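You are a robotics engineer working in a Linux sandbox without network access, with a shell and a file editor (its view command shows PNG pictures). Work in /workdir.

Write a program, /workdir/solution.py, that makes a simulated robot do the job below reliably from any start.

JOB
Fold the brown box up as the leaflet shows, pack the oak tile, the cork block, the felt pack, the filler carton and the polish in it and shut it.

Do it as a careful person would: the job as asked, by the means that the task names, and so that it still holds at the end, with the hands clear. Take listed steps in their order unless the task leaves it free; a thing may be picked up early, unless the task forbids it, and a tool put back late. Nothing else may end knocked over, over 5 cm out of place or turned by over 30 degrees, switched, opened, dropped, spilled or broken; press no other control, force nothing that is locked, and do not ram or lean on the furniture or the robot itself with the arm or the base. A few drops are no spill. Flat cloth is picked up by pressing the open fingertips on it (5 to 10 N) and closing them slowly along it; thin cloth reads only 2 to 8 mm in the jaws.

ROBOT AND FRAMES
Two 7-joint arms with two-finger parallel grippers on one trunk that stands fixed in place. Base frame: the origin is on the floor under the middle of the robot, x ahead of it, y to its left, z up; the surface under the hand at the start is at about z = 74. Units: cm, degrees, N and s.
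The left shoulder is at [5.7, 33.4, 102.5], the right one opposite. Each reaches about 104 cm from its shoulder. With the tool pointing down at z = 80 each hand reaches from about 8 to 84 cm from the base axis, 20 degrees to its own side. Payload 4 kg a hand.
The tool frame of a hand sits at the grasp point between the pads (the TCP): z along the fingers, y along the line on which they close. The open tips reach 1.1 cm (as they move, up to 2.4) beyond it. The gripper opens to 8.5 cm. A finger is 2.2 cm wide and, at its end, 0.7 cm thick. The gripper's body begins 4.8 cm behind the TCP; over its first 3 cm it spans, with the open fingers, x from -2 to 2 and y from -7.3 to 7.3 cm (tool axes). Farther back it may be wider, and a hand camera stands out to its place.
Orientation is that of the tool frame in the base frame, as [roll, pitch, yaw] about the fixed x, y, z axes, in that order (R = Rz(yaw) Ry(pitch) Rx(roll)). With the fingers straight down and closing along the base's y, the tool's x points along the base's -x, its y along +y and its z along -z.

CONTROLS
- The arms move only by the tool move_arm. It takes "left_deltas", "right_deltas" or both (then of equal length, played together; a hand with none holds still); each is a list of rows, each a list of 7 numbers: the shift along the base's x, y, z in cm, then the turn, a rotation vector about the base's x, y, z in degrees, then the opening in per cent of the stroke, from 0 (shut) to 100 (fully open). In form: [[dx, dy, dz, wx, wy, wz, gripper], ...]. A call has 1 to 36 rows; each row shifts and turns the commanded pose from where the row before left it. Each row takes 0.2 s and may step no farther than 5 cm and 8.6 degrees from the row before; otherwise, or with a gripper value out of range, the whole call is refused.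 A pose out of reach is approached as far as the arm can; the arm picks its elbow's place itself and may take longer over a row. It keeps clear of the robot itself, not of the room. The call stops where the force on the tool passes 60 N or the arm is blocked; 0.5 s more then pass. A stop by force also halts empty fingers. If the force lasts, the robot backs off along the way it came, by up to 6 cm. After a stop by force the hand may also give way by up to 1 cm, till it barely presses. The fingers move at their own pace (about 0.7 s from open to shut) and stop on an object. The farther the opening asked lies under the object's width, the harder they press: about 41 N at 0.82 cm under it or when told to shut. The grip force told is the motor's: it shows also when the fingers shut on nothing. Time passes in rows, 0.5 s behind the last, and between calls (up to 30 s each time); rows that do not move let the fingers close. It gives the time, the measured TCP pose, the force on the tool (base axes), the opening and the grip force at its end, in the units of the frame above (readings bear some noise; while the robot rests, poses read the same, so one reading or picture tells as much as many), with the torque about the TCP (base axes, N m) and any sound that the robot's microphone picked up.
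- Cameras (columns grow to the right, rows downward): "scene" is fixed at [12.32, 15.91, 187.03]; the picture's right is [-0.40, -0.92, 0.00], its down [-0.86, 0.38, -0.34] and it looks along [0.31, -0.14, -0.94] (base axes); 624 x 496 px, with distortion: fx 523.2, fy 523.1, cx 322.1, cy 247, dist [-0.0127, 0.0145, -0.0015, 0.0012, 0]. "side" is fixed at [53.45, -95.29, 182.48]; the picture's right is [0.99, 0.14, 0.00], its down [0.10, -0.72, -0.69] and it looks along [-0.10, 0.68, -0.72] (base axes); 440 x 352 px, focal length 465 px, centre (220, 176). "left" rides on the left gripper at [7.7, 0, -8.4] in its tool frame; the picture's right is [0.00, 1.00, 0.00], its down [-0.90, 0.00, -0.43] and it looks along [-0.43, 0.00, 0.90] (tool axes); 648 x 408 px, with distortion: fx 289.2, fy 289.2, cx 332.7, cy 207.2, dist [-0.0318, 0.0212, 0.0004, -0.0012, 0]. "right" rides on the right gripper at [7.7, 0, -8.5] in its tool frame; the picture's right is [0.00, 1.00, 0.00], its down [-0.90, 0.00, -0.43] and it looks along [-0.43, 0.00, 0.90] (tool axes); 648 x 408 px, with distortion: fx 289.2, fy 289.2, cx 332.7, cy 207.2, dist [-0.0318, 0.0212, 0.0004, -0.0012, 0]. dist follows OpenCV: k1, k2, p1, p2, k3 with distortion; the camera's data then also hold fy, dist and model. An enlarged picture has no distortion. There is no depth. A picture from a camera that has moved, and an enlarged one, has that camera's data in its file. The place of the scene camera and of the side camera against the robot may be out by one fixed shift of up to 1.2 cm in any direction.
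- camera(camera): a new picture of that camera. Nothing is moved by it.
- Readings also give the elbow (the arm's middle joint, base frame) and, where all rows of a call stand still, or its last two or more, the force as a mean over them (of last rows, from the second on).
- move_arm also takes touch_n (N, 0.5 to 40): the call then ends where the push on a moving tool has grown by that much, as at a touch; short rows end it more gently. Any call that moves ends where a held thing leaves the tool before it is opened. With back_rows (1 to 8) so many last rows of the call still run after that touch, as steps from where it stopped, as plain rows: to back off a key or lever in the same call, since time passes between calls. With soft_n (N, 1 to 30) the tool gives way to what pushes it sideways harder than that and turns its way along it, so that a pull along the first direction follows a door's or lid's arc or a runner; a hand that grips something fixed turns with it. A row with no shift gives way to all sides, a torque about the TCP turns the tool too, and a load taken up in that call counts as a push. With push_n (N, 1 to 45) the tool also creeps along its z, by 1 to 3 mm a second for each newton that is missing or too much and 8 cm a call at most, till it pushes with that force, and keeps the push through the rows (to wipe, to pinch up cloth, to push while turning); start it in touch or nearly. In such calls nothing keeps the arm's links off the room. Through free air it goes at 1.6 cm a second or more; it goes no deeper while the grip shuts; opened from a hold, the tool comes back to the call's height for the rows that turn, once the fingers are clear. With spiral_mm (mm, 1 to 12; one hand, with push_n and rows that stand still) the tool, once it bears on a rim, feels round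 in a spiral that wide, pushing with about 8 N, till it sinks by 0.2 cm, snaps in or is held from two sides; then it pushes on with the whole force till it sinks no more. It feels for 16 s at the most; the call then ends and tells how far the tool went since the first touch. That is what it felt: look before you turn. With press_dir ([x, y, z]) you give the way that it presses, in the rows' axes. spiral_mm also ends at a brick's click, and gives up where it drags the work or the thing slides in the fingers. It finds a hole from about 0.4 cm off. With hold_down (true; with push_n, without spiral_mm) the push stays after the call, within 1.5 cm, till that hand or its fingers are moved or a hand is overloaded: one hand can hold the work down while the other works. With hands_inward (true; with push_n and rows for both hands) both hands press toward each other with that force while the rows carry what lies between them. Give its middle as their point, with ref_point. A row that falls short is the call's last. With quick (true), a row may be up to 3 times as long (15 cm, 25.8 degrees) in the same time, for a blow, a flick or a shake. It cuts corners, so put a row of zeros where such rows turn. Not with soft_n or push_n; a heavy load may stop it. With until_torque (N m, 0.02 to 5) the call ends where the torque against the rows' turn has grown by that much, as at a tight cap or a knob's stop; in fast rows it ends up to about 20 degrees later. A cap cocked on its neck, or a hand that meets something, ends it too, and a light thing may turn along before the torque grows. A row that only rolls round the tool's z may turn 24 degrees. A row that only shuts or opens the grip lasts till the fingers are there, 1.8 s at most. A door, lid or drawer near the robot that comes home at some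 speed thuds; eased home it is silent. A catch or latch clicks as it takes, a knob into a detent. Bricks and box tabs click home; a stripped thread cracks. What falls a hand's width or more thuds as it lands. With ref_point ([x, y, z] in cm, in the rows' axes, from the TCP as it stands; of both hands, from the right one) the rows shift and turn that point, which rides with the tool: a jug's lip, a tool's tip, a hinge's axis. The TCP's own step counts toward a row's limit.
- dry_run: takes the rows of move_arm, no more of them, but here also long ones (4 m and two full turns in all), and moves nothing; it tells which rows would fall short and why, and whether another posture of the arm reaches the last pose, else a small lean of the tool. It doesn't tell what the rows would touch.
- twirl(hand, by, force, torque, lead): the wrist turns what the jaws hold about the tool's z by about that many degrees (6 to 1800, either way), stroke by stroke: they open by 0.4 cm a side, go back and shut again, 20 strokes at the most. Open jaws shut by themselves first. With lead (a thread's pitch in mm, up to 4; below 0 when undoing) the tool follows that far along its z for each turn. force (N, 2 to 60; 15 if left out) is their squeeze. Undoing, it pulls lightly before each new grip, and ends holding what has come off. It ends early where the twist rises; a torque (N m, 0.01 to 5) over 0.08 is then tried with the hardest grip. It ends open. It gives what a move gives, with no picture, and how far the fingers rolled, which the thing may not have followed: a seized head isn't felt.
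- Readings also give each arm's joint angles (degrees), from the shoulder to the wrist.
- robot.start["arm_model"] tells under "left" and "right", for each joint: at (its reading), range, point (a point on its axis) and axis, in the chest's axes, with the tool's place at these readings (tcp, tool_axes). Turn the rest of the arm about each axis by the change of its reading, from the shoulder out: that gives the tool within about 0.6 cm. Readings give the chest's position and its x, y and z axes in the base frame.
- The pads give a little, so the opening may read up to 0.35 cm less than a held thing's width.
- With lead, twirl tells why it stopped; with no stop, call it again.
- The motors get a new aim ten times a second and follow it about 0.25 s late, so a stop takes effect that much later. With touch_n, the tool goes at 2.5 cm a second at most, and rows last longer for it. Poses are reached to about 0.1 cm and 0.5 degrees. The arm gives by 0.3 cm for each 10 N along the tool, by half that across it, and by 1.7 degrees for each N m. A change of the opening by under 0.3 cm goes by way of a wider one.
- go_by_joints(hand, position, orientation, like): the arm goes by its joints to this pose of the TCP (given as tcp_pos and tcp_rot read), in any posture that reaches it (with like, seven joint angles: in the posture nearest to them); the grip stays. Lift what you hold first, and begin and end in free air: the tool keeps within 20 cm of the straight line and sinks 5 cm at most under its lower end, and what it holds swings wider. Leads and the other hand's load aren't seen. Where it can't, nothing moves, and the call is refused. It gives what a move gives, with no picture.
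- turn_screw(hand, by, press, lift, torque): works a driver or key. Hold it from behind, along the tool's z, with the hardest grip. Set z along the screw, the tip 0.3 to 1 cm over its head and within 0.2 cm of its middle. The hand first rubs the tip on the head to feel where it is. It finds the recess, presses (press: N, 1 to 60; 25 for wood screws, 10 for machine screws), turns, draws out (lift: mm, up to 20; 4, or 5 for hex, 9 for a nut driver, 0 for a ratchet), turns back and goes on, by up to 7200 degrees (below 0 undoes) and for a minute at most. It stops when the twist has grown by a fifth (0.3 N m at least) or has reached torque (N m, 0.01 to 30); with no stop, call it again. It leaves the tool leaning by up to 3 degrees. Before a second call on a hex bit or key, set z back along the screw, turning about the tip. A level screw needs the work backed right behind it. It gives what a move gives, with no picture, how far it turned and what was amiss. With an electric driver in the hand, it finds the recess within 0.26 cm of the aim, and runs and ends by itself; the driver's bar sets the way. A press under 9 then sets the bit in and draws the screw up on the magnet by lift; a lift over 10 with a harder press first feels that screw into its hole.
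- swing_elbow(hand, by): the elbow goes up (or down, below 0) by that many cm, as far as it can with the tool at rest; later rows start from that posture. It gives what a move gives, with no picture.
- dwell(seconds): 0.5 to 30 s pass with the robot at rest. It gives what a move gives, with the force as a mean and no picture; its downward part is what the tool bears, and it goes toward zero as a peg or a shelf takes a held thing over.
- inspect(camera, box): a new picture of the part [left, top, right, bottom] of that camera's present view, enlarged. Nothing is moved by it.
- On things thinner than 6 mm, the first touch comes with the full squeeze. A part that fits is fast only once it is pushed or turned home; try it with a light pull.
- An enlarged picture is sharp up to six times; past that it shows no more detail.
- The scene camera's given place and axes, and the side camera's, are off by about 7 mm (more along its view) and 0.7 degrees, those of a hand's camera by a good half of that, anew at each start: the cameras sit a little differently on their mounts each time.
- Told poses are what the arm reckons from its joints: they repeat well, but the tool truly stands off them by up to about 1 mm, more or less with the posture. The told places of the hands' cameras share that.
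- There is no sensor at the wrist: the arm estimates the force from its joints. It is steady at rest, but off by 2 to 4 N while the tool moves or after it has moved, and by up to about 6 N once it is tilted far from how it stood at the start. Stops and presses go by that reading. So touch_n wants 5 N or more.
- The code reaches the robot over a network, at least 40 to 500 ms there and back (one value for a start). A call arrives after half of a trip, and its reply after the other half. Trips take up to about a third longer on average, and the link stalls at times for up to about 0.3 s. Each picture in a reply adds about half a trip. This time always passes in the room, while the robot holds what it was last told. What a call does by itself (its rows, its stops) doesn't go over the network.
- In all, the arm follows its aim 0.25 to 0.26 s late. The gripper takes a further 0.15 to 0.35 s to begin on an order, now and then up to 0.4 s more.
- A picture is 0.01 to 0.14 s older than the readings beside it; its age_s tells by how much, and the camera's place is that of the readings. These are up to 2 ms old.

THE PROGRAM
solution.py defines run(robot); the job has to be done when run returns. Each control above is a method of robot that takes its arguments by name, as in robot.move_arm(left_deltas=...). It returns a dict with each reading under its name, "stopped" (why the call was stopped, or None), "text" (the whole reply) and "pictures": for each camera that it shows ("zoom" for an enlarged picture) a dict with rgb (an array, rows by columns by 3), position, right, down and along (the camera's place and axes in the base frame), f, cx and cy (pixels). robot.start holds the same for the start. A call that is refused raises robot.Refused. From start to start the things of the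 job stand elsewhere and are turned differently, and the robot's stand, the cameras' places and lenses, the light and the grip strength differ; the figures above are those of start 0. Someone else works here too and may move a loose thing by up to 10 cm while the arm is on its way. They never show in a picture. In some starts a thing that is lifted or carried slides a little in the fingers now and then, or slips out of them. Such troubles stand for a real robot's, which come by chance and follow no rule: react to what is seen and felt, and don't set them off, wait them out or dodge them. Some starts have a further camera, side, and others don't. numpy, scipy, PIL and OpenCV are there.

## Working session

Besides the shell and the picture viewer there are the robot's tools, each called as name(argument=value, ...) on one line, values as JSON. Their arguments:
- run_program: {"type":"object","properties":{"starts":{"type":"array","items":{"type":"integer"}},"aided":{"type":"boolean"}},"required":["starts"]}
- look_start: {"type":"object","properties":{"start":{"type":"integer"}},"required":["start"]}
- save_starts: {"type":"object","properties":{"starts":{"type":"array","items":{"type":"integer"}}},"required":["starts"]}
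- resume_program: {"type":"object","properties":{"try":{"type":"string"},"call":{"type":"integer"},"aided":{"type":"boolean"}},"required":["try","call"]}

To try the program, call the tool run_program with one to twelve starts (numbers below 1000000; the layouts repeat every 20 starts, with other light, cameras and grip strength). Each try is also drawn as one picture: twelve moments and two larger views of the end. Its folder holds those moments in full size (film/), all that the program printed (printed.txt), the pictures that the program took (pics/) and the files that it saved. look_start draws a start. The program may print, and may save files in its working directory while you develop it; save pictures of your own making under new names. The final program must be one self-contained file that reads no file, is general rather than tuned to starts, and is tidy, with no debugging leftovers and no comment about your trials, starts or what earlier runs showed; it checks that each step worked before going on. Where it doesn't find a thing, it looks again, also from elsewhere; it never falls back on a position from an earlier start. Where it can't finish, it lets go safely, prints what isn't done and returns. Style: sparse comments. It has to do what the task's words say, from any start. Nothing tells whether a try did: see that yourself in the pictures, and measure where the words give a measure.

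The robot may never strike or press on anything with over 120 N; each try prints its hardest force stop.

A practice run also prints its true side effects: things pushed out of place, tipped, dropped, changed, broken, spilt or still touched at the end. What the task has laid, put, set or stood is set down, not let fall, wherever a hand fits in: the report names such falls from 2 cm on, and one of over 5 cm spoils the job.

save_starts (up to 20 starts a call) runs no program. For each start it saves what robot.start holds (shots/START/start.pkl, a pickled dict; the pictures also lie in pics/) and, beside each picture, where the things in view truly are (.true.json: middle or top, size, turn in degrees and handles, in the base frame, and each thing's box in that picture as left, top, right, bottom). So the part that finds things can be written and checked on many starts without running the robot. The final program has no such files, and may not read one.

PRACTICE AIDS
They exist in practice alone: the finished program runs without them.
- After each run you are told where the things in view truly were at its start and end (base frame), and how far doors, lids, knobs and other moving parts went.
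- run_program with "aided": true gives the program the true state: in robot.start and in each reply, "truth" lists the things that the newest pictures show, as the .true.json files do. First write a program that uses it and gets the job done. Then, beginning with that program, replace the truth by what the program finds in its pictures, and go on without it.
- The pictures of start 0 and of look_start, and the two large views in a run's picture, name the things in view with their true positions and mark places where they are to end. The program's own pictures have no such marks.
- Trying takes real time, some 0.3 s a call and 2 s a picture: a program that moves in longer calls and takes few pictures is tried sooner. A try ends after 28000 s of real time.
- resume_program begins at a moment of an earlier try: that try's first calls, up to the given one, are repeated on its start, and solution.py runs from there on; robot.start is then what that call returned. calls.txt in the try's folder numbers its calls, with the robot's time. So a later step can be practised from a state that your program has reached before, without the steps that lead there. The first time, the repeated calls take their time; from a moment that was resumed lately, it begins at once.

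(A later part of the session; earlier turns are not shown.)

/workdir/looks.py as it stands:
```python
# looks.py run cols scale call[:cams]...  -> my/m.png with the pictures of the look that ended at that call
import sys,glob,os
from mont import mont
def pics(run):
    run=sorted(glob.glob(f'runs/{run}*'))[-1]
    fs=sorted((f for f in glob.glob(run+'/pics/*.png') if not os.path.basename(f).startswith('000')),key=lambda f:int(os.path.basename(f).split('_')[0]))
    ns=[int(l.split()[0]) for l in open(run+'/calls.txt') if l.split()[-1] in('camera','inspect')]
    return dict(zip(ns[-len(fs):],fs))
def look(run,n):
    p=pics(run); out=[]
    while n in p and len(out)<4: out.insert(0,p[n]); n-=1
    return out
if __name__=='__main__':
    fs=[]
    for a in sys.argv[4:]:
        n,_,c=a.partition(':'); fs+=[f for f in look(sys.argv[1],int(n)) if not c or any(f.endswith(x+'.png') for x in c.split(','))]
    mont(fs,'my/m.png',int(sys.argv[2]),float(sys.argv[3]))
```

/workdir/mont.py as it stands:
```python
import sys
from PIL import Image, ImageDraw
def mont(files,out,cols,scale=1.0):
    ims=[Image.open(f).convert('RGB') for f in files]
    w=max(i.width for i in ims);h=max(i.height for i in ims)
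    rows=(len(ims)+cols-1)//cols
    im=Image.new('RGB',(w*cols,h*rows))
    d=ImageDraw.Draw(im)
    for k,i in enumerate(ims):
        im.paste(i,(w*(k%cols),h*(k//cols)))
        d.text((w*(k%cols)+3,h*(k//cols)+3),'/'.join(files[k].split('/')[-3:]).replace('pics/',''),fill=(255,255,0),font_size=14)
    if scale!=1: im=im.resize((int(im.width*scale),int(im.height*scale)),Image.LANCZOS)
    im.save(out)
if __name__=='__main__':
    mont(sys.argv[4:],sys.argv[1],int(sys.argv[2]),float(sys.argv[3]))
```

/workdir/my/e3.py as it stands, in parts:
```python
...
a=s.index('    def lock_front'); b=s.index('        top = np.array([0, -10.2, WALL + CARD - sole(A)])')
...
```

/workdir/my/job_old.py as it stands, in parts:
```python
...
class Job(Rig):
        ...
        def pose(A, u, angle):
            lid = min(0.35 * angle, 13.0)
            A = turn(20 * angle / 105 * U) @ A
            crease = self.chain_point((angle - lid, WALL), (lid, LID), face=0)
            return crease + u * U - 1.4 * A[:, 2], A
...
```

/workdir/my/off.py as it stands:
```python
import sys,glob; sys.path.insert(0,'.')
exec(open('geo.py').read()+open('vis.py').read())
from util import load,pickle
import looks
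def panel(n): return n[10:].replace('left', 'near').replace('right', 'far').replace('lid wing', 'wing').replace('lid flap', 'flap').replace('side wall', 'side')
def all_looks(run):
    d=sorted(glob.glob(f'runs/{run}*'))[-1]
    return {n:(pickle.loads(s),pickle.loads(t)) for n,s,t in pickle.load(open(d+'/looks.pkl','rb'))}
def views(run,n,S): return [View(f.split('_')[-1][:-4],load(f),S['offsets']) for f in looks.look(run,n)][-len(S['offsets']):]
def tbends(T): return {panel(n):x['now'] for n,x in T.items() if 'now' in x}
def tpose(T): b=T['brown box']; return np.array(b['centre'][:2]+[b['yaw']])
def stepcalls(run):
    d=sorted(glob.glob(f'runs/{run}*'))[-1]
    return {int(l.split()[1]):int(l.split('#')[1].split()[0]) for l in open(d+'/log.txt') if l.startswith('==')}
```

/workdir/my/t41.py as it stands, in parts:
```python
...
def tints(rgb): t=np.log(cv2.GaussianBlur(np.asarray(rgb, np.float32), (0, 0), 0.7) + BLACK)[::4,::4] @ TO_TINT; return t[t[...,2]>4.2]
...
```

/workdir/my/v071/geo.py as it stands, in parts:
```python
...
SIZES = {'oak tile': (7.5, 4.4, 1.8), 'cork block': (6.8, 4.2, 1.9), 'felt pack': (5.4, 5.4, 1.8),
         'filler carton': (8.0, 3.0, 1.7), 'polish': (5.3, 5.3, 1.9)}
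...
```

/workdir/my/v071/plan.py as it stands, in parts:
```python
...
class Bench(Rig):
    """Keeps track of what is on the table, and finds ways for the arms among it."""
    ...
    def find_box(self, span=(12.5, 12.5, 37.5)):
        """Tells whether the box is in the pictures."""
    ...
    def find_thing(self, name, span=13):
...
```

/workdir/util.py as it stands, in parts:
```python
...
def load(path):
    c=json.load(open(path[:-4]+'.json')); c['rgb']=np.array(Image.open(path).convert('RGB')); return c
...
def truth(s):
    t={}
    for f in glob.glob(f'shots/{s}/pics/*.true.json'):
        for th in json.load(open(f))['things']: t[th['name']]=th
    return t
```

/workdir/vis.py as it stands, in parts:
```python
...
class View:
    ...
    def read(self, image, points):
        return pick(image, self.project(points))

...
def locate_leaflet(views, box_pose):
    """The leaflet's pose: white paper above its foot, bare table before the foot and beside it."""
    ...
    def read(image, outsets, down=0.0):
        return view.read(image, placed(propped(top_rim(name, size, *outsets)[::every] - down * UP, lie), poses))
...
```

View /workdir/my/m.png

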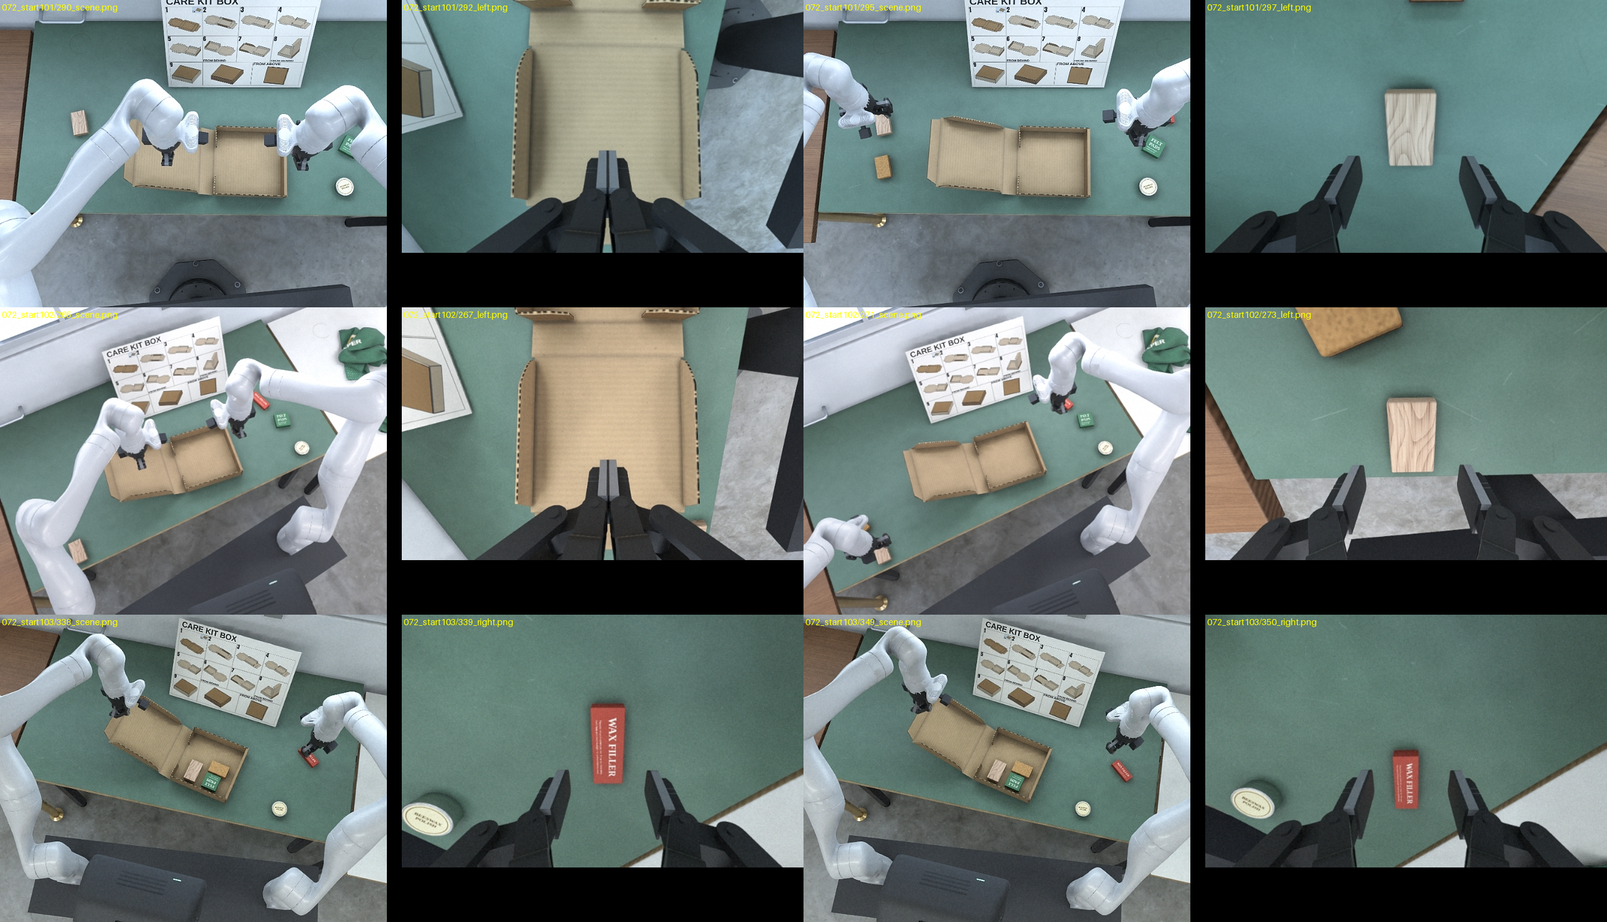

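```bash
cd /workdir && python3 - <<'E'
import looks
from mont import mont
fs=[]
for r,ns,c in(('072_start101',(284,),('left','scene')),('072_start102',(260,),('left','scene')),('071_start93',(131,136,160,166),('left','right'))):
    for n in ns: fs+=[f for f in looks.look(r,n) if any(f.endswith(x+'.png') for x in c)]
mont(fs,'my/m.png',4,.62)
E
sed -n 137,157p runs/071_start93/calls.txt | cut -d' ' -f1,2 | tr '\n' ';'
```

```text
137 285.3;138 287.2;139 288.7;140 289.9;141 291.9;142 293.0;143 294.3;144 295.6;145 297.0;146 298.5;147 299.9;148 301.4;149 303.5;150 305.0;151 306.7;152 308.0;153 311.0;154 314.3;155 318.0;156 319.6;157 319.8;
```

View /workdir/my/m.png

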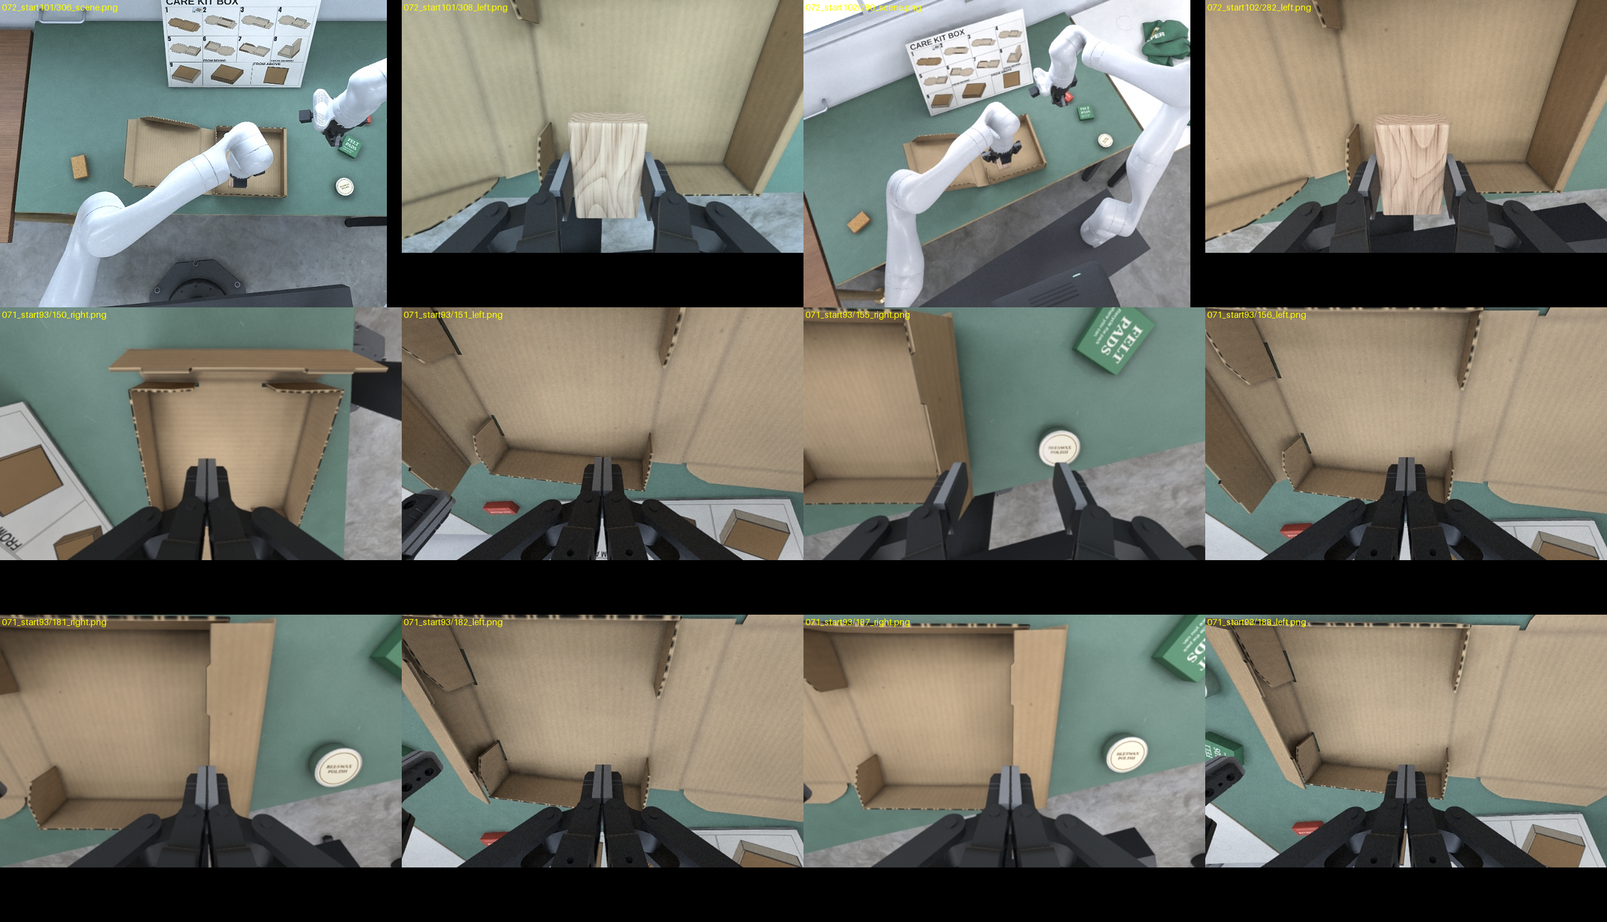

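```bash
cd /workdir && python3 - <<'E'
import looks
from mont import mont
fs=[]
for r,ns,c in(('072_start101',(253,262),('left','scene')),('072_start102',(231,240),('left','scene'))):
    for n in ns: fs+=[f for f in looks.look(r,n) if any(f.endswith(x+'.png') for x in c)]
mont(fs,'my/m.png',4,.62)
E
```

```text
(no output)
```

View /workdir/my/m.png

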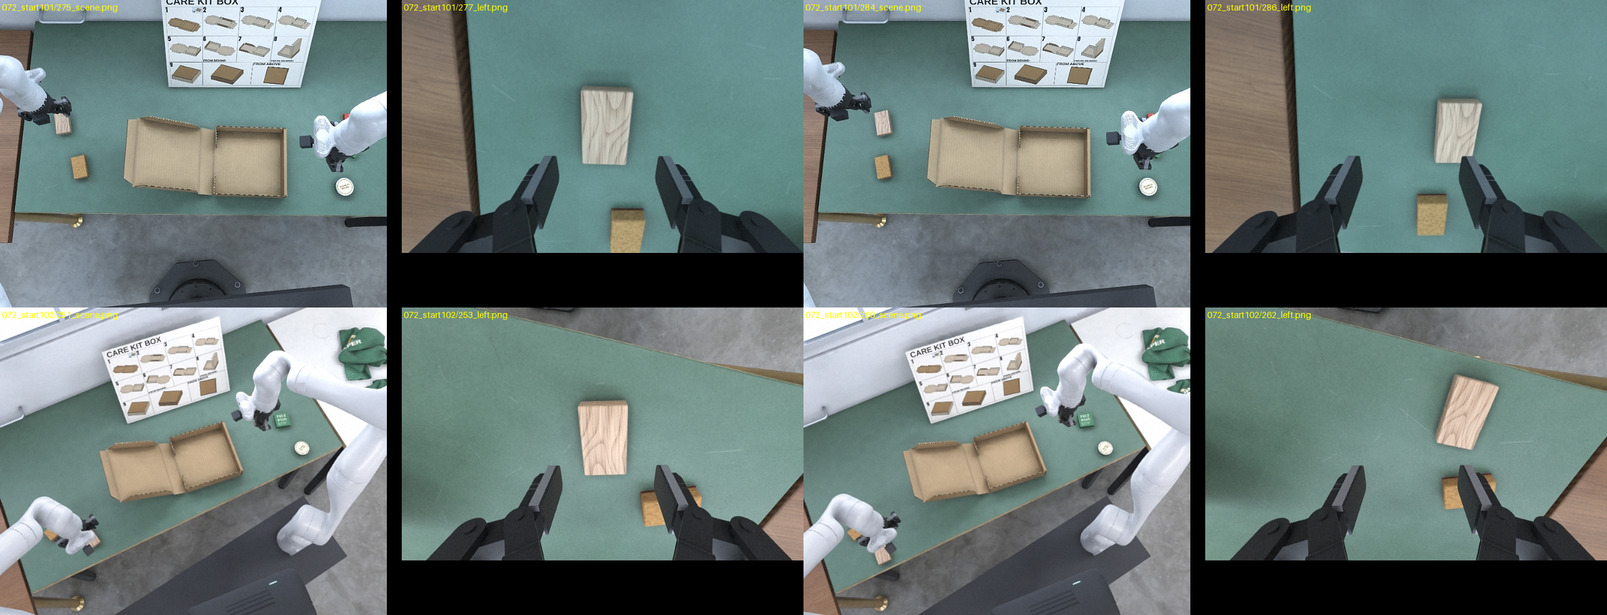

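```bash
cd /workdir && cat > my/t43.py <<'E'
exec(open('my/off.py').read()); exec(open('rig.py').read()+open('plan.py').read())
from util import truth
from types import SimpleNamespace as NS
for s in range(3000+int(sys.argv[1]),3080,2):
    st=pickle.load(open(f'shots/{s}/start.pkl','rb')); T=truth(s); g=Bench(NS(start=st))
    ok=g.find_box((22.5,35,45)); e=g.pose-tpose(T); msg='' if ok and np.abs(e/[2.5,2.5,3]).max()<1 else f' box {ok} {e.round(1)}'
    g.leaflet=locate_leaflet(g.views,g.pose)
    for n in SIZES:
        g.find_thing(n,70)
        if n in g.things and n in T:
            d=np.linalg.norm(g.things[n].pose[:2]-T[n]['centre'][:2]); msg+=f' {n[:3]}:{d:.1f}'*int(d>3.5)
        elif n in g.things: msg+=f' {n[:3]}:ghost'
        elif n in T: msg+=f' no-{n[:3]}'
    if msg: print(s,msg,end=';',flush=True)
E
time (python3 my/t43.py 0 > my/o0.txt & python3 my/t43.py 1 > my/o1.txt; wait); cat my/o0.txt my/o1.txt
```

```text
3006  no-oak;3030  no-oak;3001  no-oak;3009  no-fel;3015  no-fil;3023  no-oak;
real	6m10.337s
user	12m4.424s
sys	0m1.050s
```

```bash
cd /workdir && python3 my/t17.py . 'runs/054_start46' 2 | tail -11 & cd /workdir && cat > my/t44.py <<'E'
import pickle,numpy as np,cv2
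R=[r for r in pickle.load(open('my/tints.pkl','rb')) if int(r[0])>=3000]
Q=[]
for s,c,card,tb,_ in R:
    g=cv2.imread(f'shots/{s}/pics/000_{c}.png').astype(np.float32); b=cv2.GaussianBlur(g,(0,0),1.)
    noise=np.median(np.abs(g-b)); gr=lambda a:np.percentile(np.abs(np.diff(a[...,1],axis=1)),99.7); sharp=gr(g)/gr(cv2.GaussianBlur(g,(0,0),2.))
    Q.append((s,c,dict(warm=card[0]-card[1],green=-card[0]-card[1],light=card[2],noise=noise,sharp=sharp)))
for k in Q[0][2]:
    q=sorted((x for x in Q if x[1]!='side'),key=lambda x:x[2][k]); print(k,*[f'{x[0]}{x[1][:2]}:{x[2][k]:.2f}' for x in q[:4]],'...',f'{q[len(q)//2][2][k]:.2f}','...',*[f'{x[0]}{x[1][:2]}:{x[2][k]:.2f}' for x in q[-4:]])
E
python3 my/t44.py; wait
```

```text
warm 3035le:0.08 3020ri:0.15 3013ri:0.17 3000sc:0.18 ... 0.29 ... 3069sc:0.40 3007ri:0.42 3031sc:0.44 3075le:0.59
green 3075le:0.01 3001sc:0.02 3029ri:0.04 3065sc:0.05 ... 0.09 ... 3069ri:0.14 3077ri:0.15 3031ri:0.15 3066sc:0.15
light 3008ri:4.86 3055ri:4.87 3021ri:4.90 3018le:4.90 ... 5.11 ... 3001sc:5.31 3017ri:5.31 3058ri:5.35 3019ri:5.35
noise 3021ri:0.49 3022ri:0.53 3074ri:0.53 3044ri:0.53 ... 0.86 ... 3072sc:1.58 3009sc:1.59 3069sc:1.60 3027sc:1.63
sharp 3037le:1.78 3035le:1.85 3021ri:1.85 3018ri:1.86 ... 2.96 ... 3002sc:4.82 3071sc:4.88 3057sc:4.94 3039sc:5.13
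('cork block', False) 4 unseen 0 med 0.39 p95 0.59
('cork block', True) 5 unseen 0 med 0.17 p95 0.24
('felt pack', False) 5 unseen 1 med 0.05 p95 0.07
('felt pack', True) 3 unseen 0 med 0.08 p95 0.79
('filler carton', False) 7 unseen 2 med 0.11 p95 0.33
('filler carton', True) 2 unseen 0 med 0.24 p95 0.28
('oak tile', False) 2 unseen 0 med 0.07 p95 0.08
('oak tile', True) 6 unseen 0 med 0.13 p95 0.37
('polish', False) 8 unseen 1 med 0.15 p95 0.32
```

```bash
cd /workdir && awk 'length>125' geo.py vis.py rig.py plan.py job.py; mkdir -p my/v073 && cp geo.py vis.py rig.py plan.py job.py my/v073/ && python3 mk.py 99
```

```text
(no output)
```

run_program(starts=[107,3075,3035,3021,3019,3058,3008], aided=true)

```text
start 107: the program ran to its end; ended at 796 s after 387 calls; force stops 0; side effects: none; picture: runs/077_start107/film.png
truly, at the start (base frame, cm): brown box middle [42.2, 1.1, 74.1], turned 11.0 degrees; oak tile middle [40.7, 58.7, 74.9], turned -40.0 degrees; brown box inside top [42.1, 1.3, 74.3], turned 11.0 degrees; cork block middle [36.5, 48.5, 74.9], turned -25.0 degrees; felt pack middle [36.1, -34.7, 74.9], turned 145.0 degrees; filler carton middle [50.4, -32.4, 74.8], turned 16.0 degrees; polish middle [26.5, -22.9, 74.9], turned 68.0 degrees; brown box right lid wing middle [48.4, 28.9, 74.1], turned to 0.0 degrees (shut 90.0, open 0.0); brown box right back ear middle [51.9, 16.4, 74.1], turned to 0.0 degrees (shut 90.0, open 0.0); brown box inner wall middle [45.8, -17.2, 74.1], turned to 0.0 degrees (shut 90.0, open 0.0); brown box lid middle [37.1, 26.3, 74.1], turned to 0.0 degrees (shut 90.0, open 0.0); brown box wall top middle [45.3, -14.5, 74.1], turned to -0.0 degrees (shut 90.0, open 0.0); brown box front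 wall middle [44.7, -11.8, 74.1], turned to -0.0 degrees (shut 90.0, open 0.0); brown box back wall middle [39.6, 14.0, 74.1], turned to -0.0 degrees (shut 90.0, open 0.0); brown box left front ear middle [32.4, -14.4, 74.1], turned to -0.0 degrees (shut 90.0, open 0.0); brown box right front ear middle [57.1, -9.4, 74.1], turned to -0.0 degrees (shut 90.0, open 0.0)
truly, at the end (base frame, cm): brown box inside top [41.9, 0.8, 74.3], turned 11.0 degrees; brown box wall top middle [44.0, -9.5, 79.0], turned to 94.1 degrees (shut 90.0, open 0.0); brown box lid flap middle [43.8, -8.7, 76.7], turned to 86.2 degrees (shut 90.0, open 0.0); brown box front wall middle [44.0, -9.8, 76.6], turned to 89.4 degrees (shut 90.0, open 0.0); brown box inner wall middle [43.9, -9.1, 76.6], turned to 85.1 degrees (shut 90.0, open 0.0); brown box lid middle [41.8, 1.4, 78.9], turned to 93.5 degrees (shut 90.0, open 0.0); brown box back wall middle [39.8, 11.2, 76.6], turned to 87.5 degrees (shut 90.0, open 0.0); brown box left lid wing middle [32.4, -0.8, 76.9], turned to 93.0 degrees (shut 90.0, open 0.0); brown box right lid wing middle [51.3, 3.0, 76.9], turned to 92.2 degrees (shut 90.0, open 0.0); brown box left side middle [32.0, -1.3, 76.6], turned to 90.4 degrees (shut 90.0, open 0.0); brown box right side middle [51.8, 2.7, 76.6], turned to 90.4 degrees (shut 90.0, open 0.0); leaflet middle [74.3, 0.0, 87.3], turned -95.0 degrees
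truly, parts that move: brown box right lid wing turns from 90 (shut) to 0 (open) degrees: 0 at the start, 0 to 156.5 on the way, 92.2 at the end; brown box right back ear turns from 90 (shut) to 0 (open) degrees: 0 at the start, -75 to 164 on the way, 89.5 at the end; brown box inner wall turns from 90 (shut) to 0 (open) degrees: 0 at the start, -0.9 to 104.4 on the way, 85.1 at the end; brown box lid turns from 90 (shut) to 0 (open) degrees: 0 at the start, -1.6 to 93.5 on the way, 93.5 at the end; brown box wall top turns from 90 (shut) to 0 (open) degrees: -0 at the start, -0 to 98.3 on the way, 94.1 at the end; brown box front wall turns from 90 (shut) to 0 (open) degrees: -0 at the start, -0 to 90.8 on the way, 89.4 at the end; brown box back wall turns from 90 (shut) to 0 (open) degrees: -0 at the start, -0.2 to 90.6 on the way, 87.5 at the end; brown box left front ear turns from 90 (shut) to 0 (open) degrees: -0 at the start, -75.4 to 163.7 on the way, 89.6 at the end
DONE #387 t794 cpu127

start 3075: the program ran to its end; ended at 785 s after 439 calls; force stops 0; side effects: none; picture: runs/077_start3075/film.png
truly, at the start (base frame, cm): brown box middle [60.5, 4.5, 74.1], turned -15.0 degrees; oak tile middle [85.9, 46.9, 74.9], turned 46.0 degrees; brown box inside top [60.5, 4.7, 74.3], turned -15.0 degrees; cork block middle [59.5, 51.7, 74.9], turned -89.0 degrees; felt pack middle [54.6, -23.1, 74.9], turned 157.0 degrees; filler carton middle [77.0, -35.9, 74.8], turned 171.0 degrees; polish middle [52.5, -37.7, 74.9], turned 100.0 degrees; brown box left back ear middle [51.7, 20.4, 74.1], turned to 0.0 degrees (shut 90.0, open 0.0); brown box left lid wing middle [56.0, 32.7, 74.1], turned to 0.0 degrees (shut 90.0, open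 0.0); brown box left side middle [48.3, 7.8, 74.1], turned to 0.0 degrees (shut 90.0, open 0.0); brown box back wall middle [63.9, 17.2, 74.1], turned to -0.0 degrees (shut 90.0, open 0.0); brown box inner wall middle [55.7, -13.5, 74.1], turned to 0.0 degrees (shut 90.0, open 0.0); brown box lid middle [67.1, 29.4, 74.1], turned to 0.0 degrees (shut 90.0, open 0.0); brown box wall top middle [56.4, -10.9, 74.1], turned to 0.0 degrees (shut 90.0, open 0.0); brown box front wall middle [57.1, -8.2, 74.1], turned to -0.0 degrees (shut 90.0, open 0.0); brown box left front ear middle [44.9, -5.0, 74.1], turned to -0.0 degrees (shut 90.0, open 0.0)
truly, at the end (base frame, cm): brown box wall top middle [57.9, -6.3, 79.0], turned to 92.3 degrees (shut 90.0, open 0.0); brown box lid flap middle [58.1, -5.5, 76.8], turned to 86.5 degrees (shut 90.0, open 0.0); brown box inner wall middle [58.0, -5.9, 76.6], turned to 86.9 degrees (shut 90.0, open 0.0); brown box front wall middle [57.8, -6.6, 76.6], turned to 89.4 degrees (shut 90.0, open 0.0); brown box lid middle [60.7, 4.4, 78.9], turned to 93.2 degrees (shut 90.0, open 0.0); brown box back wall middle [63.3, 14.2, 76.6], turned to 87.5 degrees (shut 90.0, open 0.0); brown box left lid wing middle [51.3, 6.6, 77.0], turned to 91.2 degrees (shut 90.0, open 0.0); brown box right lid wing middle [69.9, 1.7, 77.0], turned to 94.3 degrees (shut 90.0, open 0.0); brown box left side middle [50.8, 6.3, 76.6], turned to 90.4 degrees (shut 90.0, open 0.0); brown box right side middle [70.3, 1.2, 76.6], turned to 90.4 degrees (shut 90.0, open 0.0); leaflet middle [94.0, -6.4, 87.3], turned -101.0 degrees
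truly, parts that move: brown box left back ear turns from 90 (shut) to 0 (open) degrees: 0 at the start, -75.2 to 162.5 on the way, 89.5 at the end; brown box left lid wing turns from 90 (shut) to 0 (open) degrees: 0 at the start, 0 to 154.9 on the way, 91.2 at the end; brown box left side turns from 90 (shut) to 0 (open) degrees: 0 at the start, 0 to 159.9 on the way, 90.4 at the end; brown box back wall turns from 90 (shut) to 0 (open) degrees: -0 at the start, -0.2 to 90.6 on the way, 87.5 at the end; brown box inner wall turns from 90 (shut) to 0 (open) degrees: 0 at the start, -1.6 to 109.7 on the way, 86.9 at the end; brown box lid turns from 90 (shut) to 0 (open) degrees: 0 at the start, -1.7 to 93.2 on the way, 93.2 at the end; brown box wall top turns from 90 (shut) to 0 (open) degrees: 0 at the start, 0 to 98.3 on the way, 92.3 at the end; brown box front wall turns from 90 (shut) to 0 (open) degrees: -0 at the start, -0 to 91 on the way, 89.4 at the end
Could not fold the near side up: the near side is bent by only 0 degrees
Could not raise the front wall: its edge has not come up
DONE #439 t784 cpu150

start 3035: the program ran to its end; ended at 749 s after 421 calls; force stops 0; side effects: none; picture: runs/077_start3035/film.png
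truly, at the start (base frame, cm): brown box middle [60.5, 4.5, 74.1], turned -15.0 degrees; oak tile middle [85.9, 46.9, 74.9], turned 46.0 degrees; brown box inside top [60.5, 4.7, 74.3], turned -15.0 degrees; cork block middle [59.5, 51.7, 74.9], turned -89.0 degrees; felt pack middle [54.6, -23.1, 74.9], turned 157.0 degrees; filler carton middle [77.0, -35.9, 74.8], turned 171.0 degrees; polish middle [52.5, -37.7, 74.9], turned 100.0 degrees; brown box left back ear middle [51.7, 20.4, 74.1], turned to 0.0 degrees (shut 90.0, open 0.0); brown box left side middle [48.3, 7.8, 74.1], turned to 0.0 degrees (shut 90.0, open 0.0); brown box left lid wing middle [56.0, 32.7, 74.1], turned to 0.0 degrees (shut 90.0, open 0.0); brown box back wall middle [63.9, 17.2, 74.1], turned to -0.0 degrees (shut 90.0, open 0.0); brown box inner wall middle [55.7, -13.5, 74.1], turned to 0.0 degrees (shut 90.0, open 0.0); brown box wall top middle [56.4, -10.9, 74.1], turned to 0.0 degrees (shut 90.0, open 0.0); brown box front wall middle [57.1, -8.2, 74.1], turned to -0.0 degrees (shut 90.0, open 0.0); brown box lid middle [67.1, 29.4, 74.1], turned to 0.0 degrees (shut 90.0, open 0.0); brown box left front ear middle [44.9, -5.0, 74.1], turned to -0.0 degrees (shut 90.0, open 0.0)
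truly, at the end (base frame, cm): brown box wall top middle [57.2, -6.0, 79.0], turned to 94.0 degrees (shut 90.0, open 0.0); brown box lid flap middle [57.4, -5.2, 76.8], turned to 86.4 degrees (shut 90.0, open 0.0); brown box front wall middle [57.1, -6.4, 76.6], turned to 89.4 degrees (shut 90.0, open 0.0); brown box inner wall middle [57.3, -5.7, 76.6], turned to 85.2 degrees (shut 90.0, open 0.0); brown box lid middle [60.0, 4.6, 78.9], turned to 93.2 degrees (shut 90.0, open 0.0); brown box back wall middle [62.6, 14.4, 76.6], turned to 87.5 degrees (shut 90.0, open 0.0); brown box left lid wing middle [50.6, 6.8, 77.0], turned to 90.3 degrees (shut 90.0, open 0.0); brown box right lid wing middle [69.2, 1.9, 77.0], turned to 93.4 degrees (shut 90.0, open 0.0); brown box left side middle [50.0, 6.6, 76.6], turned to 90.5 degrees (shut 90.0, open 0.0); brown box right side middle [69.6, 1.3, 76.6], turned to 90.2 degrees (shut 90.0, open 0.0); leaflet middle [94.0, -6.4, 87.3], turned -101.0 degrees
truly, parts that move: brown box left back ear turns from 90 (shut) to 0 (open) degrees: 0 at the start, -74.2 to 163.2 on the way, 89.5 at the end; brown box left side turns from 90 (shut) to 0 (open) degrees: 0 at the start, 0 to 159.6 on the way, 90.5 at the end; brown box left lid wing turns from 90 (shut) to 0 (open) degrees: 0 at the start, 0 to 153.2 on the way, 90.3 at the end; brown box back wall turns from 90 (shut) to 0 (open) degrees: -0 at the start, -0.2 to 90.6 on the way, 87.5 at the end; brown box inner wall turns from 90 (shut) to 0 (open) degrees: 0 at the start, -1.5 to 109 on the way, 85.2 at the end; brown box wall top turns from 90 (shut) to 0 (open) degrees: 0 at the start, 0 to 98.4 on the way, 94 at the end; brown box front wall turns from 90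 (shut) to 0 (open) degrees: -0 at the start, -0 to 91.2 on the way, 89.4 at the end; brown box lid turns from 90 (shut) to 0 (open) degrees: 0 at the start, -1.8 to 93.2 on the way, 93.2 at the end
Could not pack the oak tile: it is not in its place
DONE #421 t748 cpu141

start 3021: the program ran to its end; ended at 760 s after 403 calls; force stops 0; side effects: none; picture: runs/077_start3021/film.png
truly, at the start (base frame, cm): brown box middle [55.3, -22.0, 74.1], turned -7.0 degrees; oak tile middle [73.5, 34.9, 74.9], turned 96.0 degrees; brown box inside top [55.4, -21.8, 74.3], turned -7.0 degrees; cork block middle [58.6, 29.9, 74.9], turned -173.0 degrees; felt pack middle [56.9, -53.2, 74.9], turned -126.0 degrees; filler carton middle [65.6, -56.8, 74.8], turned 85.0 degrees; polish middle [44.9, -49.2, 74.9], turned -78.0 degrees; brown box inner wall middle [53.1, -40.5, 74.1], turned to 0.0 degrees (shut 90.0, open 0.0); brown box wall top middle [53.5, -37.8, 74.1], turned to 0.0 degrees (shut 90.0, open 0.0); brown box left front ear middle [41.3, -33.7, 74.1], turned to -0.0 degrees (shut 90.0, open 0.0); brown box front wall middle [53.8, -35.0, 74.1], turned to -0.0 degrees (shut 90.0, open 0.0); brown box left lid wing middle [46.8, 5.3, 74.1], turned to 0.0 degrees (shut 90.0, open 0.0); brown box left back ear middle [44.4, -7.5, 74.1], turned to 0.0 degrees (shut 90.0, open 0.0); brown box right front ear middle [66.3, -36.6, 74.1], turned to -0.0 degrees (shut 90.0, open 0.0); brown box lid middle [58.4, 3.6, 74.1], turned to 0.0 degrees (shut 90.0, open 0.0); brown box back wall middle [56.9, -8.9, 74.1], turned to -0.0 degrees (shut 90.0, open 0.0)
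truly, at the end (base frame, cm): brown box inside top [54.8, -21.9, 74.3], turned -8.0 degrees; brown box wall top middle [53.4, -32.3, 79.0], turned to 93.9 degrees (shut 90.0, open 0.0); brown box lid flap middle [53.5, -31.5, 76.7], turned to 86.3 degrees (shut 90.0, open 0.0); brown box front wall middle [53.4, -32.7, 76.6], turned to 89.4 degrees (shut 90.0, open 0.0); brown box inner wall middle [53.5, -32.0, 76.6], turned to 85.2 degrees (shut 90.0, open 0.0); brown box lid middle [54.9, -21.4, 78.9], turned to 93.4 degrees (shut 90.0, open 0.0); brown box back wall middle [56.3, -11.4, 76.6], turned to 87.5 degrees (shut 90.0, open 0.0); brown box left lid wing middle [45.4, -20.4, 76.9], turned to 93.4 degrees (shut 90.0, open 0.0); brown box right lid wing middle [64.4, -23.0, 76.9], turned to 91.7 degrees (shut 90.0, open 0.0); brown box right side middle [64.9, -23.5, 76.6], turned to 90.2 degrees (shut 90.0, open 0.0); brown box left side middle [44.8, -20.7, 76.6], turned to 90.4 degrees (shut 90.0, open 0.0); leaflet middle [89.4, -21.2, 87.3], turned -96.0 degrees
truly, parts that move: brown box inner wall turns from 90 (shut) to 0 (open) degrees: 0 at the start, -0.8 to 109.8 on the way, 85.2 at the end; brown box wall top turns from 90 (shut) to 0 (open) degrees: 0 at the start, 0 to 98.3 on the way, 93.9 at the end; brown box left front ear turns from 90 (shut) to 0 (open) degrees: -0 at the start, -73.2 to 165 on the way, 89.6 at the end; brown box front wall turns from 90 (shut) to 0 (open) degrees: -0 at the start, -0 to 90.8 on the way, 89.4 at the end; brown box left lid wing turns from 90 (shut) to 0 (open) degrees: 0 at the start, 0 to 158.7 on the way, 93.4 at the end; brown box left back ear turns from 90 (shut) to 0 (open) degrees: 0 at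 the start, -73.2 to 163.3 on the way, 89.5 at the end; brown box right front ear turns from 90 (shut) to 0 (open) degrees: -0 at the start, -76.5 to 162.8 on the way, 89.6 at the end; brown box lid turns from 90 (shut) to 0 (open) degrees: 0 at the start, -1.7 to 93.4 on the way, 93.4 at the end
Could not pack the filler carton: it has slipped from the fingers
DONE #403 t759 cpu158

start 3019: the program ran to its end; ended at 747 s after 406 calls; force stops 0; side effects: none; picture: runs/077_start3019/film.png
truly, at the start (base frame, cm): brown box middle [44.4, -8.1, 74.1], turned -8.0 degrees; oak tile middle [54.0, 41.9, 74.9], turned -46.0 degrees; brown box inside top [44.4, -7.9, 74.3], turned -8.0 degrees; cork block middle [43.0, 44.5, 74.9], turned -150.0 degrees; felt pack middle [53.0, -39.2, 74.9], turned -134.0 degrees; filler carton middle [43.8, -43.1, 74.8], turned 90.0 degrees; polish middle [35.4, -35.6, 74.9], turned -123.0 degrees; brown box inner wall middle [41.8, -26.6, 74.1], turned to 0.0 degrees (shut 90.0, open 0.0); brown box wall top middle [42.2, -23.8, 74.1], turned to 0.0 degrees (shut 90.0, open 0.0); brown box lid middle [47.9, 17.4, 74.1], turned to 0.0 degrees (shut 90.0, open 0.0); brown box front wall middle [42.6, -21.1, 74.1], turned to -0.0 degrees (shut 90.0, open 0.0); brown box back wall middle [46.2, 4.9, 74.1], turned to -0.0 degrees (shut 90.0, open 0.0); brown box left lid wing middle [36.4, 19.3, 74.1], turned to 0.0 degrees (shut 90.0, open 0.0); brown box right front ear middle [55.1, -22.9, 74.1], turned to -0.0 degrees (shut 90.0, open 0.0); brown box left back ear middle [33.7, 6.6, 74.1], turned to 0.0 degrees (shut 90.0, open 0.0); brown box right lid wing middle [59.5, 16.2, 74.1], turned to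 0.0 degrees (shut 90.0, open 0.0)
truly, at the end (base frame, cm): brown box inside top [44.6, -8.0, 74.3], turned -6.0 degrees; brown box wall top middle [43.5, -18.5, 79.0], turned to 94.0 degrees (shut 90.0, open 0.0); brown box lid flap middle [43.6, -17.7, 76.9], turned to 86.7 degrees (shut 90.0, open 0.0); brown box front wall middle [43.5, -18.8, 76.6], turned to 89.4 degrees (shut 90.0, open 0.0); brown box inner wall middle [43.5, -18.1, 76.6], turned to 85.2 degrees (shut 90.0, open 0.0); brown box lid middle [44.7, -7.5, 79.0], turned to 93.0 degrees (shut 90.0, open 0.0); brown box back wall middle [45.8, 2.5, 76.6], turned to 87.5 degrees (shut 90.0, open 0.0); brown box left lid wing middle [35.1, -6.8, 77.0], turned to 92.4 degrees (shut 90.0, open 0.0); brown box right lid wing middle [54.2, -8.8, 77.0], turned to 92.6 degrees (shut 90.0, open 0.0); brown box left side middle [34.5, -7.1, 76.6], turned to 90.3 degrees (shut 90.0, open 0.0); brown box right side middle [54.7, -9.3, 76.6], turned to 90.3 degrees (shut 90.0, open 0.0); leaflet middle [79.4, -11.2, 87.3], turned -96.0 degrees
truly, parts that move: brown box inner wall turns from 90 (shut) to 0 (open) degrees: 0 at the start, -0.4 to 109.3 on the way, 85.2 at the end; brown box wall top turns from 90 (shut) to 0 (open) degrees: 0 at the start, 0 to 97.9 on the way, 94 at the end; brown box lid turns from 90 (shut) to 0 (open) degrees: 0 at the start, -1.7 to 93 on the way, 93 at the end; brown box front wall turns from 90 (shut) to 0 (open) degrees: -0 at the start, -0 to 91.2 on the way, 89.4 at the end; brown box back wall turns from 90 (shut) to 0 (open) degrees: -0 at the start, -0.2 to 90.6 on the way, 87.5 at the end; brown box left lid wing turns from 90 (shut) to 0 (open) degrees: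 0 at the start, 0 to 157 on the way, 92.4 at the end; brown box right front ear turns from 90 (shut) to 0 (open) degrees: -0 at the start, -74.9 to 164.2 on the way, 89.6 at the end; brown box left back ear turns from 90 (shut) to 0 (open) degrees: 0 at the start, -75.7 to 160.8 on the way, 89.4 at the end
Could not fold the near front ear in: the ear has caught on something
DONE #406 t745 cpu137

start 3058: the program ran to its end; ended at 719 s after 390 calls; force stops 0; side effects: none; picture: runs/077_start3058/film.png
truly, at the start (base frame, cm): brown box middle [50.8, -4.1, 74.1], turned -24.0 degrees; oak tile middle [68.5, 42.4, 74.9], turned 149.0 degrees; brown box inside top [50.8, -4.0, 74.3], turned -24.0 degrees; cork block middle [43.5, 34.0, 74.9], turned -166.0 degrees; felt pack middle [51.0, -31.4, 74.9], turned 17.0 degrees; filler carton middle [58.5, -52.2, 74.8], turned -74.0 degrees; polish middle [41.4, -30.8, 74.9], turned -164.0 degrees; brown box inner wall middle [43.3, -21.2, 74.1], turned to 0.0 degrees (shut 90.0, open 0.0); brown box right front ear middle [57.0, -21.3, 74.1], turned to -0.0 degrees (shut 90.0, open 0.0); brown box left back ear middle [44.4, 12.9, 74.1], turned to 0.0 degrees (shut 90.0, open 0.0); brown box wall top middle [44.4, -18.7, 74.1], turned to 0.0 degrees (shut 90.0, open 0.0); brown box front wall middle [45.5, -16.2, 74.1], turned to -0.0 degrees (shut 90.0, open 0.0); brown box left side middle [39.2, 0.9, 74.1], turned to 0.0 degrees (shut 90.0, open 0.0); brown box back wall middle [56.0, 7.9, 74.1], turned to -0.0 degrees (shut 90.0, open 0.0); brown box left lid wing middle [50.5, 24.4, 74.1], turned to 0.0 degrees (shut 90.0, open 0.0); brown box lid middle [61.0, 19.4, 74.1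], turned to 0.0 degrees (shut 90.0, open 0.0)
truly, at the end (base frame, cm): brown box inside top [50.6, -4.5, 74.3], turned -23.0 degrees; brown box wall top middle [46.5, -14.1, 79.0], turned to 94.0 degrees (shut 90.0, open 0.0); brown box lid flap middle [46.8, -13.4, 76.9], turned to 86.7 degrees (shut 90.0, open 0.0); brown box front wall middle [46.4, -14.4, 76.6], turned to 89.4 degrees (shut 90.0, open 0.0); brown box inner wall middle [46.6, -13.8, 76.6], turned to 85.2 degrees (shut 90.0, open 0.0); brown box lid middle [50.8, -4.0, 79.0], turned to 93.0 degrees (shut 90.0, open 0.0); brown box back wall middle [54.8, 5.3, 76.6], turned to 87.5 degrees (shut 90.0, open 0.0); brown box right lid wing middle [59.5, -8.0, 77.0], turned to 92.8 degrees (shut 90.0, open 0.0); brown box left lid wing middle [41.8, -0.5, 77.0], turned to 91.5 degrees (shut 90.0, open 0.0); brown box left side middle [41.2, -0.6, 76.6], turned to 90.4 degrees (shut 90.0, open 0.0); brown box right side middle [59.9, -8.6, 76.6], turned to 90.5 degrees (shut 90.0, open 0.0); leaflet middle [84.4, -11.2, 87.3], turned -96.0 degrees
truly, parts that move: brown box inner wall turns from 90 (shut) to 0 (open) degrees: 0 at the start, -1.3 to 109.3 on the way, 85.2 at the end; brown box right front ear turns from 90 (shut) to 0 (open) degrees: -0 at the start, -77.2 to 165 on the way, 89.6 at the end; brown box left back ear turns from 90 (shut) to 0 (open) degrees: 0 at the start, -76 to 163.3 on the way, 89.5 at the end; brown box wall top turns from 90 (shut) to 0 (open) degrees: 0 at the start, 0 to 98.1 on the way, 94 at the end; brown box front wall turns from 90 (shut) to 0 (open) degrees: -0 at the start, -0 to 90.8 on the way, 89.4 at the end; brown box left side turns from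 90 (shut) to 0 (open) degrees: 0 at the start, 0 to 160.1 on the way, 90.4 at the end; brown box back wall turns from 90 (shut) to 0 (open) degrees: -0 at the start, -0.2 to 90.6 on the way, 87.5 at the end; brown box left lid wing turns from 90 (shut) to 0 (open) degrees: 0 at the start, 0 to 155.7 on the way, 91.5 at the end
DONE #390 t717 cpu128

start 3008: the program ran to its end; ended at 735 s after 396 calls; force stops 0; side effects: none; picture: runs/077_start3008/film.png
truly, at the start (base frame, cm): brown box middle [48.7, -6.7, 74.1], turned -21.0 degrees; oak tile middle [40.8, 34.7, 74.9], turned -125.0 degrees; brown box inside top [48.8, -6.5, 74.3], turned -21.0 degrees; cork block middle [61.7, 44.0, 74.9], turned 39.0 degrees; felt pack middle [48.3, -37.4, 74.9], turned 89.0 degrees; filler carton middle [60.5, -35.5, 74.8], turned 6.0 degrees; polish middle [56.9, -48.4, 74.9], turned 11.0 degrees; brown box wall top middle [42.9, -21.5, 74.1], turned to 0.0 degrees (shut 90.0, open 0.0); brown box inner wall middle [41.9, -24.0, 74.1], turned to 0.0 degrees (shut 90.0, open 0.0); brown box right front ear middle [55.6, -23.6, 74.1], turned to -0.0 degrees (shut 90.0, open 0.0); brown box front wall middle [43.9, -18.9, 74.1], turned to -0.0 degrees (shut 90.0, open 0.0); brown box lid middle [58.1, 17.3, 74.1], turned to 0.0 degrees (shut 90.0, open 0.0); brown box left lid wing middle [47.4, 21.9, 74.1], turned to 0.0 degrees (shut 90.0, open 0.0); brown box back wall middle [53.5, 5.6, 74.1], turned to -0.0 degrees (shut 90.0, open 0.0); brown box left back ear middle [41.8, 10.1, 74.1], turned to 0.0 degrees (shut 90.0, open 0.0); brown box lid flap middle [62.6, 28.6, 74.1], turned to 0.0 degrees (shut 90.0, open 0.0)
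truly, at the end (base frame, cm): brown box middle [48.3, -7.4, 74.1], turned -22.0 degrees; brown box inside top [48.4, -7.2, 74.3], turned -22.0 degrees; brown box wall top middle [44.5, -17.0, 79.1], turned to 90.5 degrees (shut 90.0, open 0.0); brown box inner wall middle [44.6, -16.6, 76.6], turned to 88.7 degrees (shut 90.0, open 0.0); brown box lid flap middle [44.8, -16.2, 76.6], turned to 86.0 degrees (shut 90.0, open 0.0); brown box front wall middle [44.4, -17.3, 76.6], turned to 89.4 degrees (shut 90.0, open 0.0); brown box lid middle [48.6, -6.7, 78.8], turned to 93.7 degrees (shut 90.0, open 0.0); brown box back wall middle [52.3, 2.6, 76.6], turned to 87.5 degrees (shut 90.0, open 0.0); brown box right lid wing middle [57.4, -10.5, 76.9], turned to 93.6 degrees (shut 90.0, open 0.0); brown box left lid wing middle [39.5, -3.4, 76.9], turned to 92.4 degrees (shut 90.0, open 0.0); brown box right side middle [57.7, -11.1, 76.6], turned to 90.3 degrees (shut 90.0, open 0.0); brown box left side middle [38.9, -3.6, 76.6], turned to 90.4 degrees (shut 90.0, open 0.0); leaflet middle [79.4, -11.2, 87.3], turned -96.0 degrees
truly, parts that move: brown box wall top turns from 90 (shut) to 0 (open) degrees: 0 at the start, 0 to 98.3 on the way, 90.5 at the end; brown box inner wall turns from 90 (shut) to 0 (open) degrees: 0 at the start, -0.9 to 109.4 on the way, 88.7 at the end; brown box right front ear turns from 90 (shut) to 0 (open) degrees: -0 at the start, -75.9 to 163.3 on the way, 89.6 at the end; brown box front wall turns from 90 (shut) to 0 (open) degrees: -0 at the start, -0 to 91 on the way, 89.4 at the end; brown box lid turns from 90 (shut) to 0 (open) degrees: 0 at the start, -1.6 to 93.7 on the way, 93.7 at the end; brown box left lid wing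 turns from 90 (shut) to 0 (open) degrees: 0 at the start, 0 to 157 on the way, 92.4 at the end; brown box back wall turns from 90 (shut) to 0 (open) degrees: -0 at the start, -0.2 to 90.6 on the way, 87.5 at the end; brown box left back ear turns from 90 (shut) to 0 (open) degrees: 0 at the start, -74.8 to 163.3 on the way, 89.5 at the end
DONE #396 t733 cpu129
```

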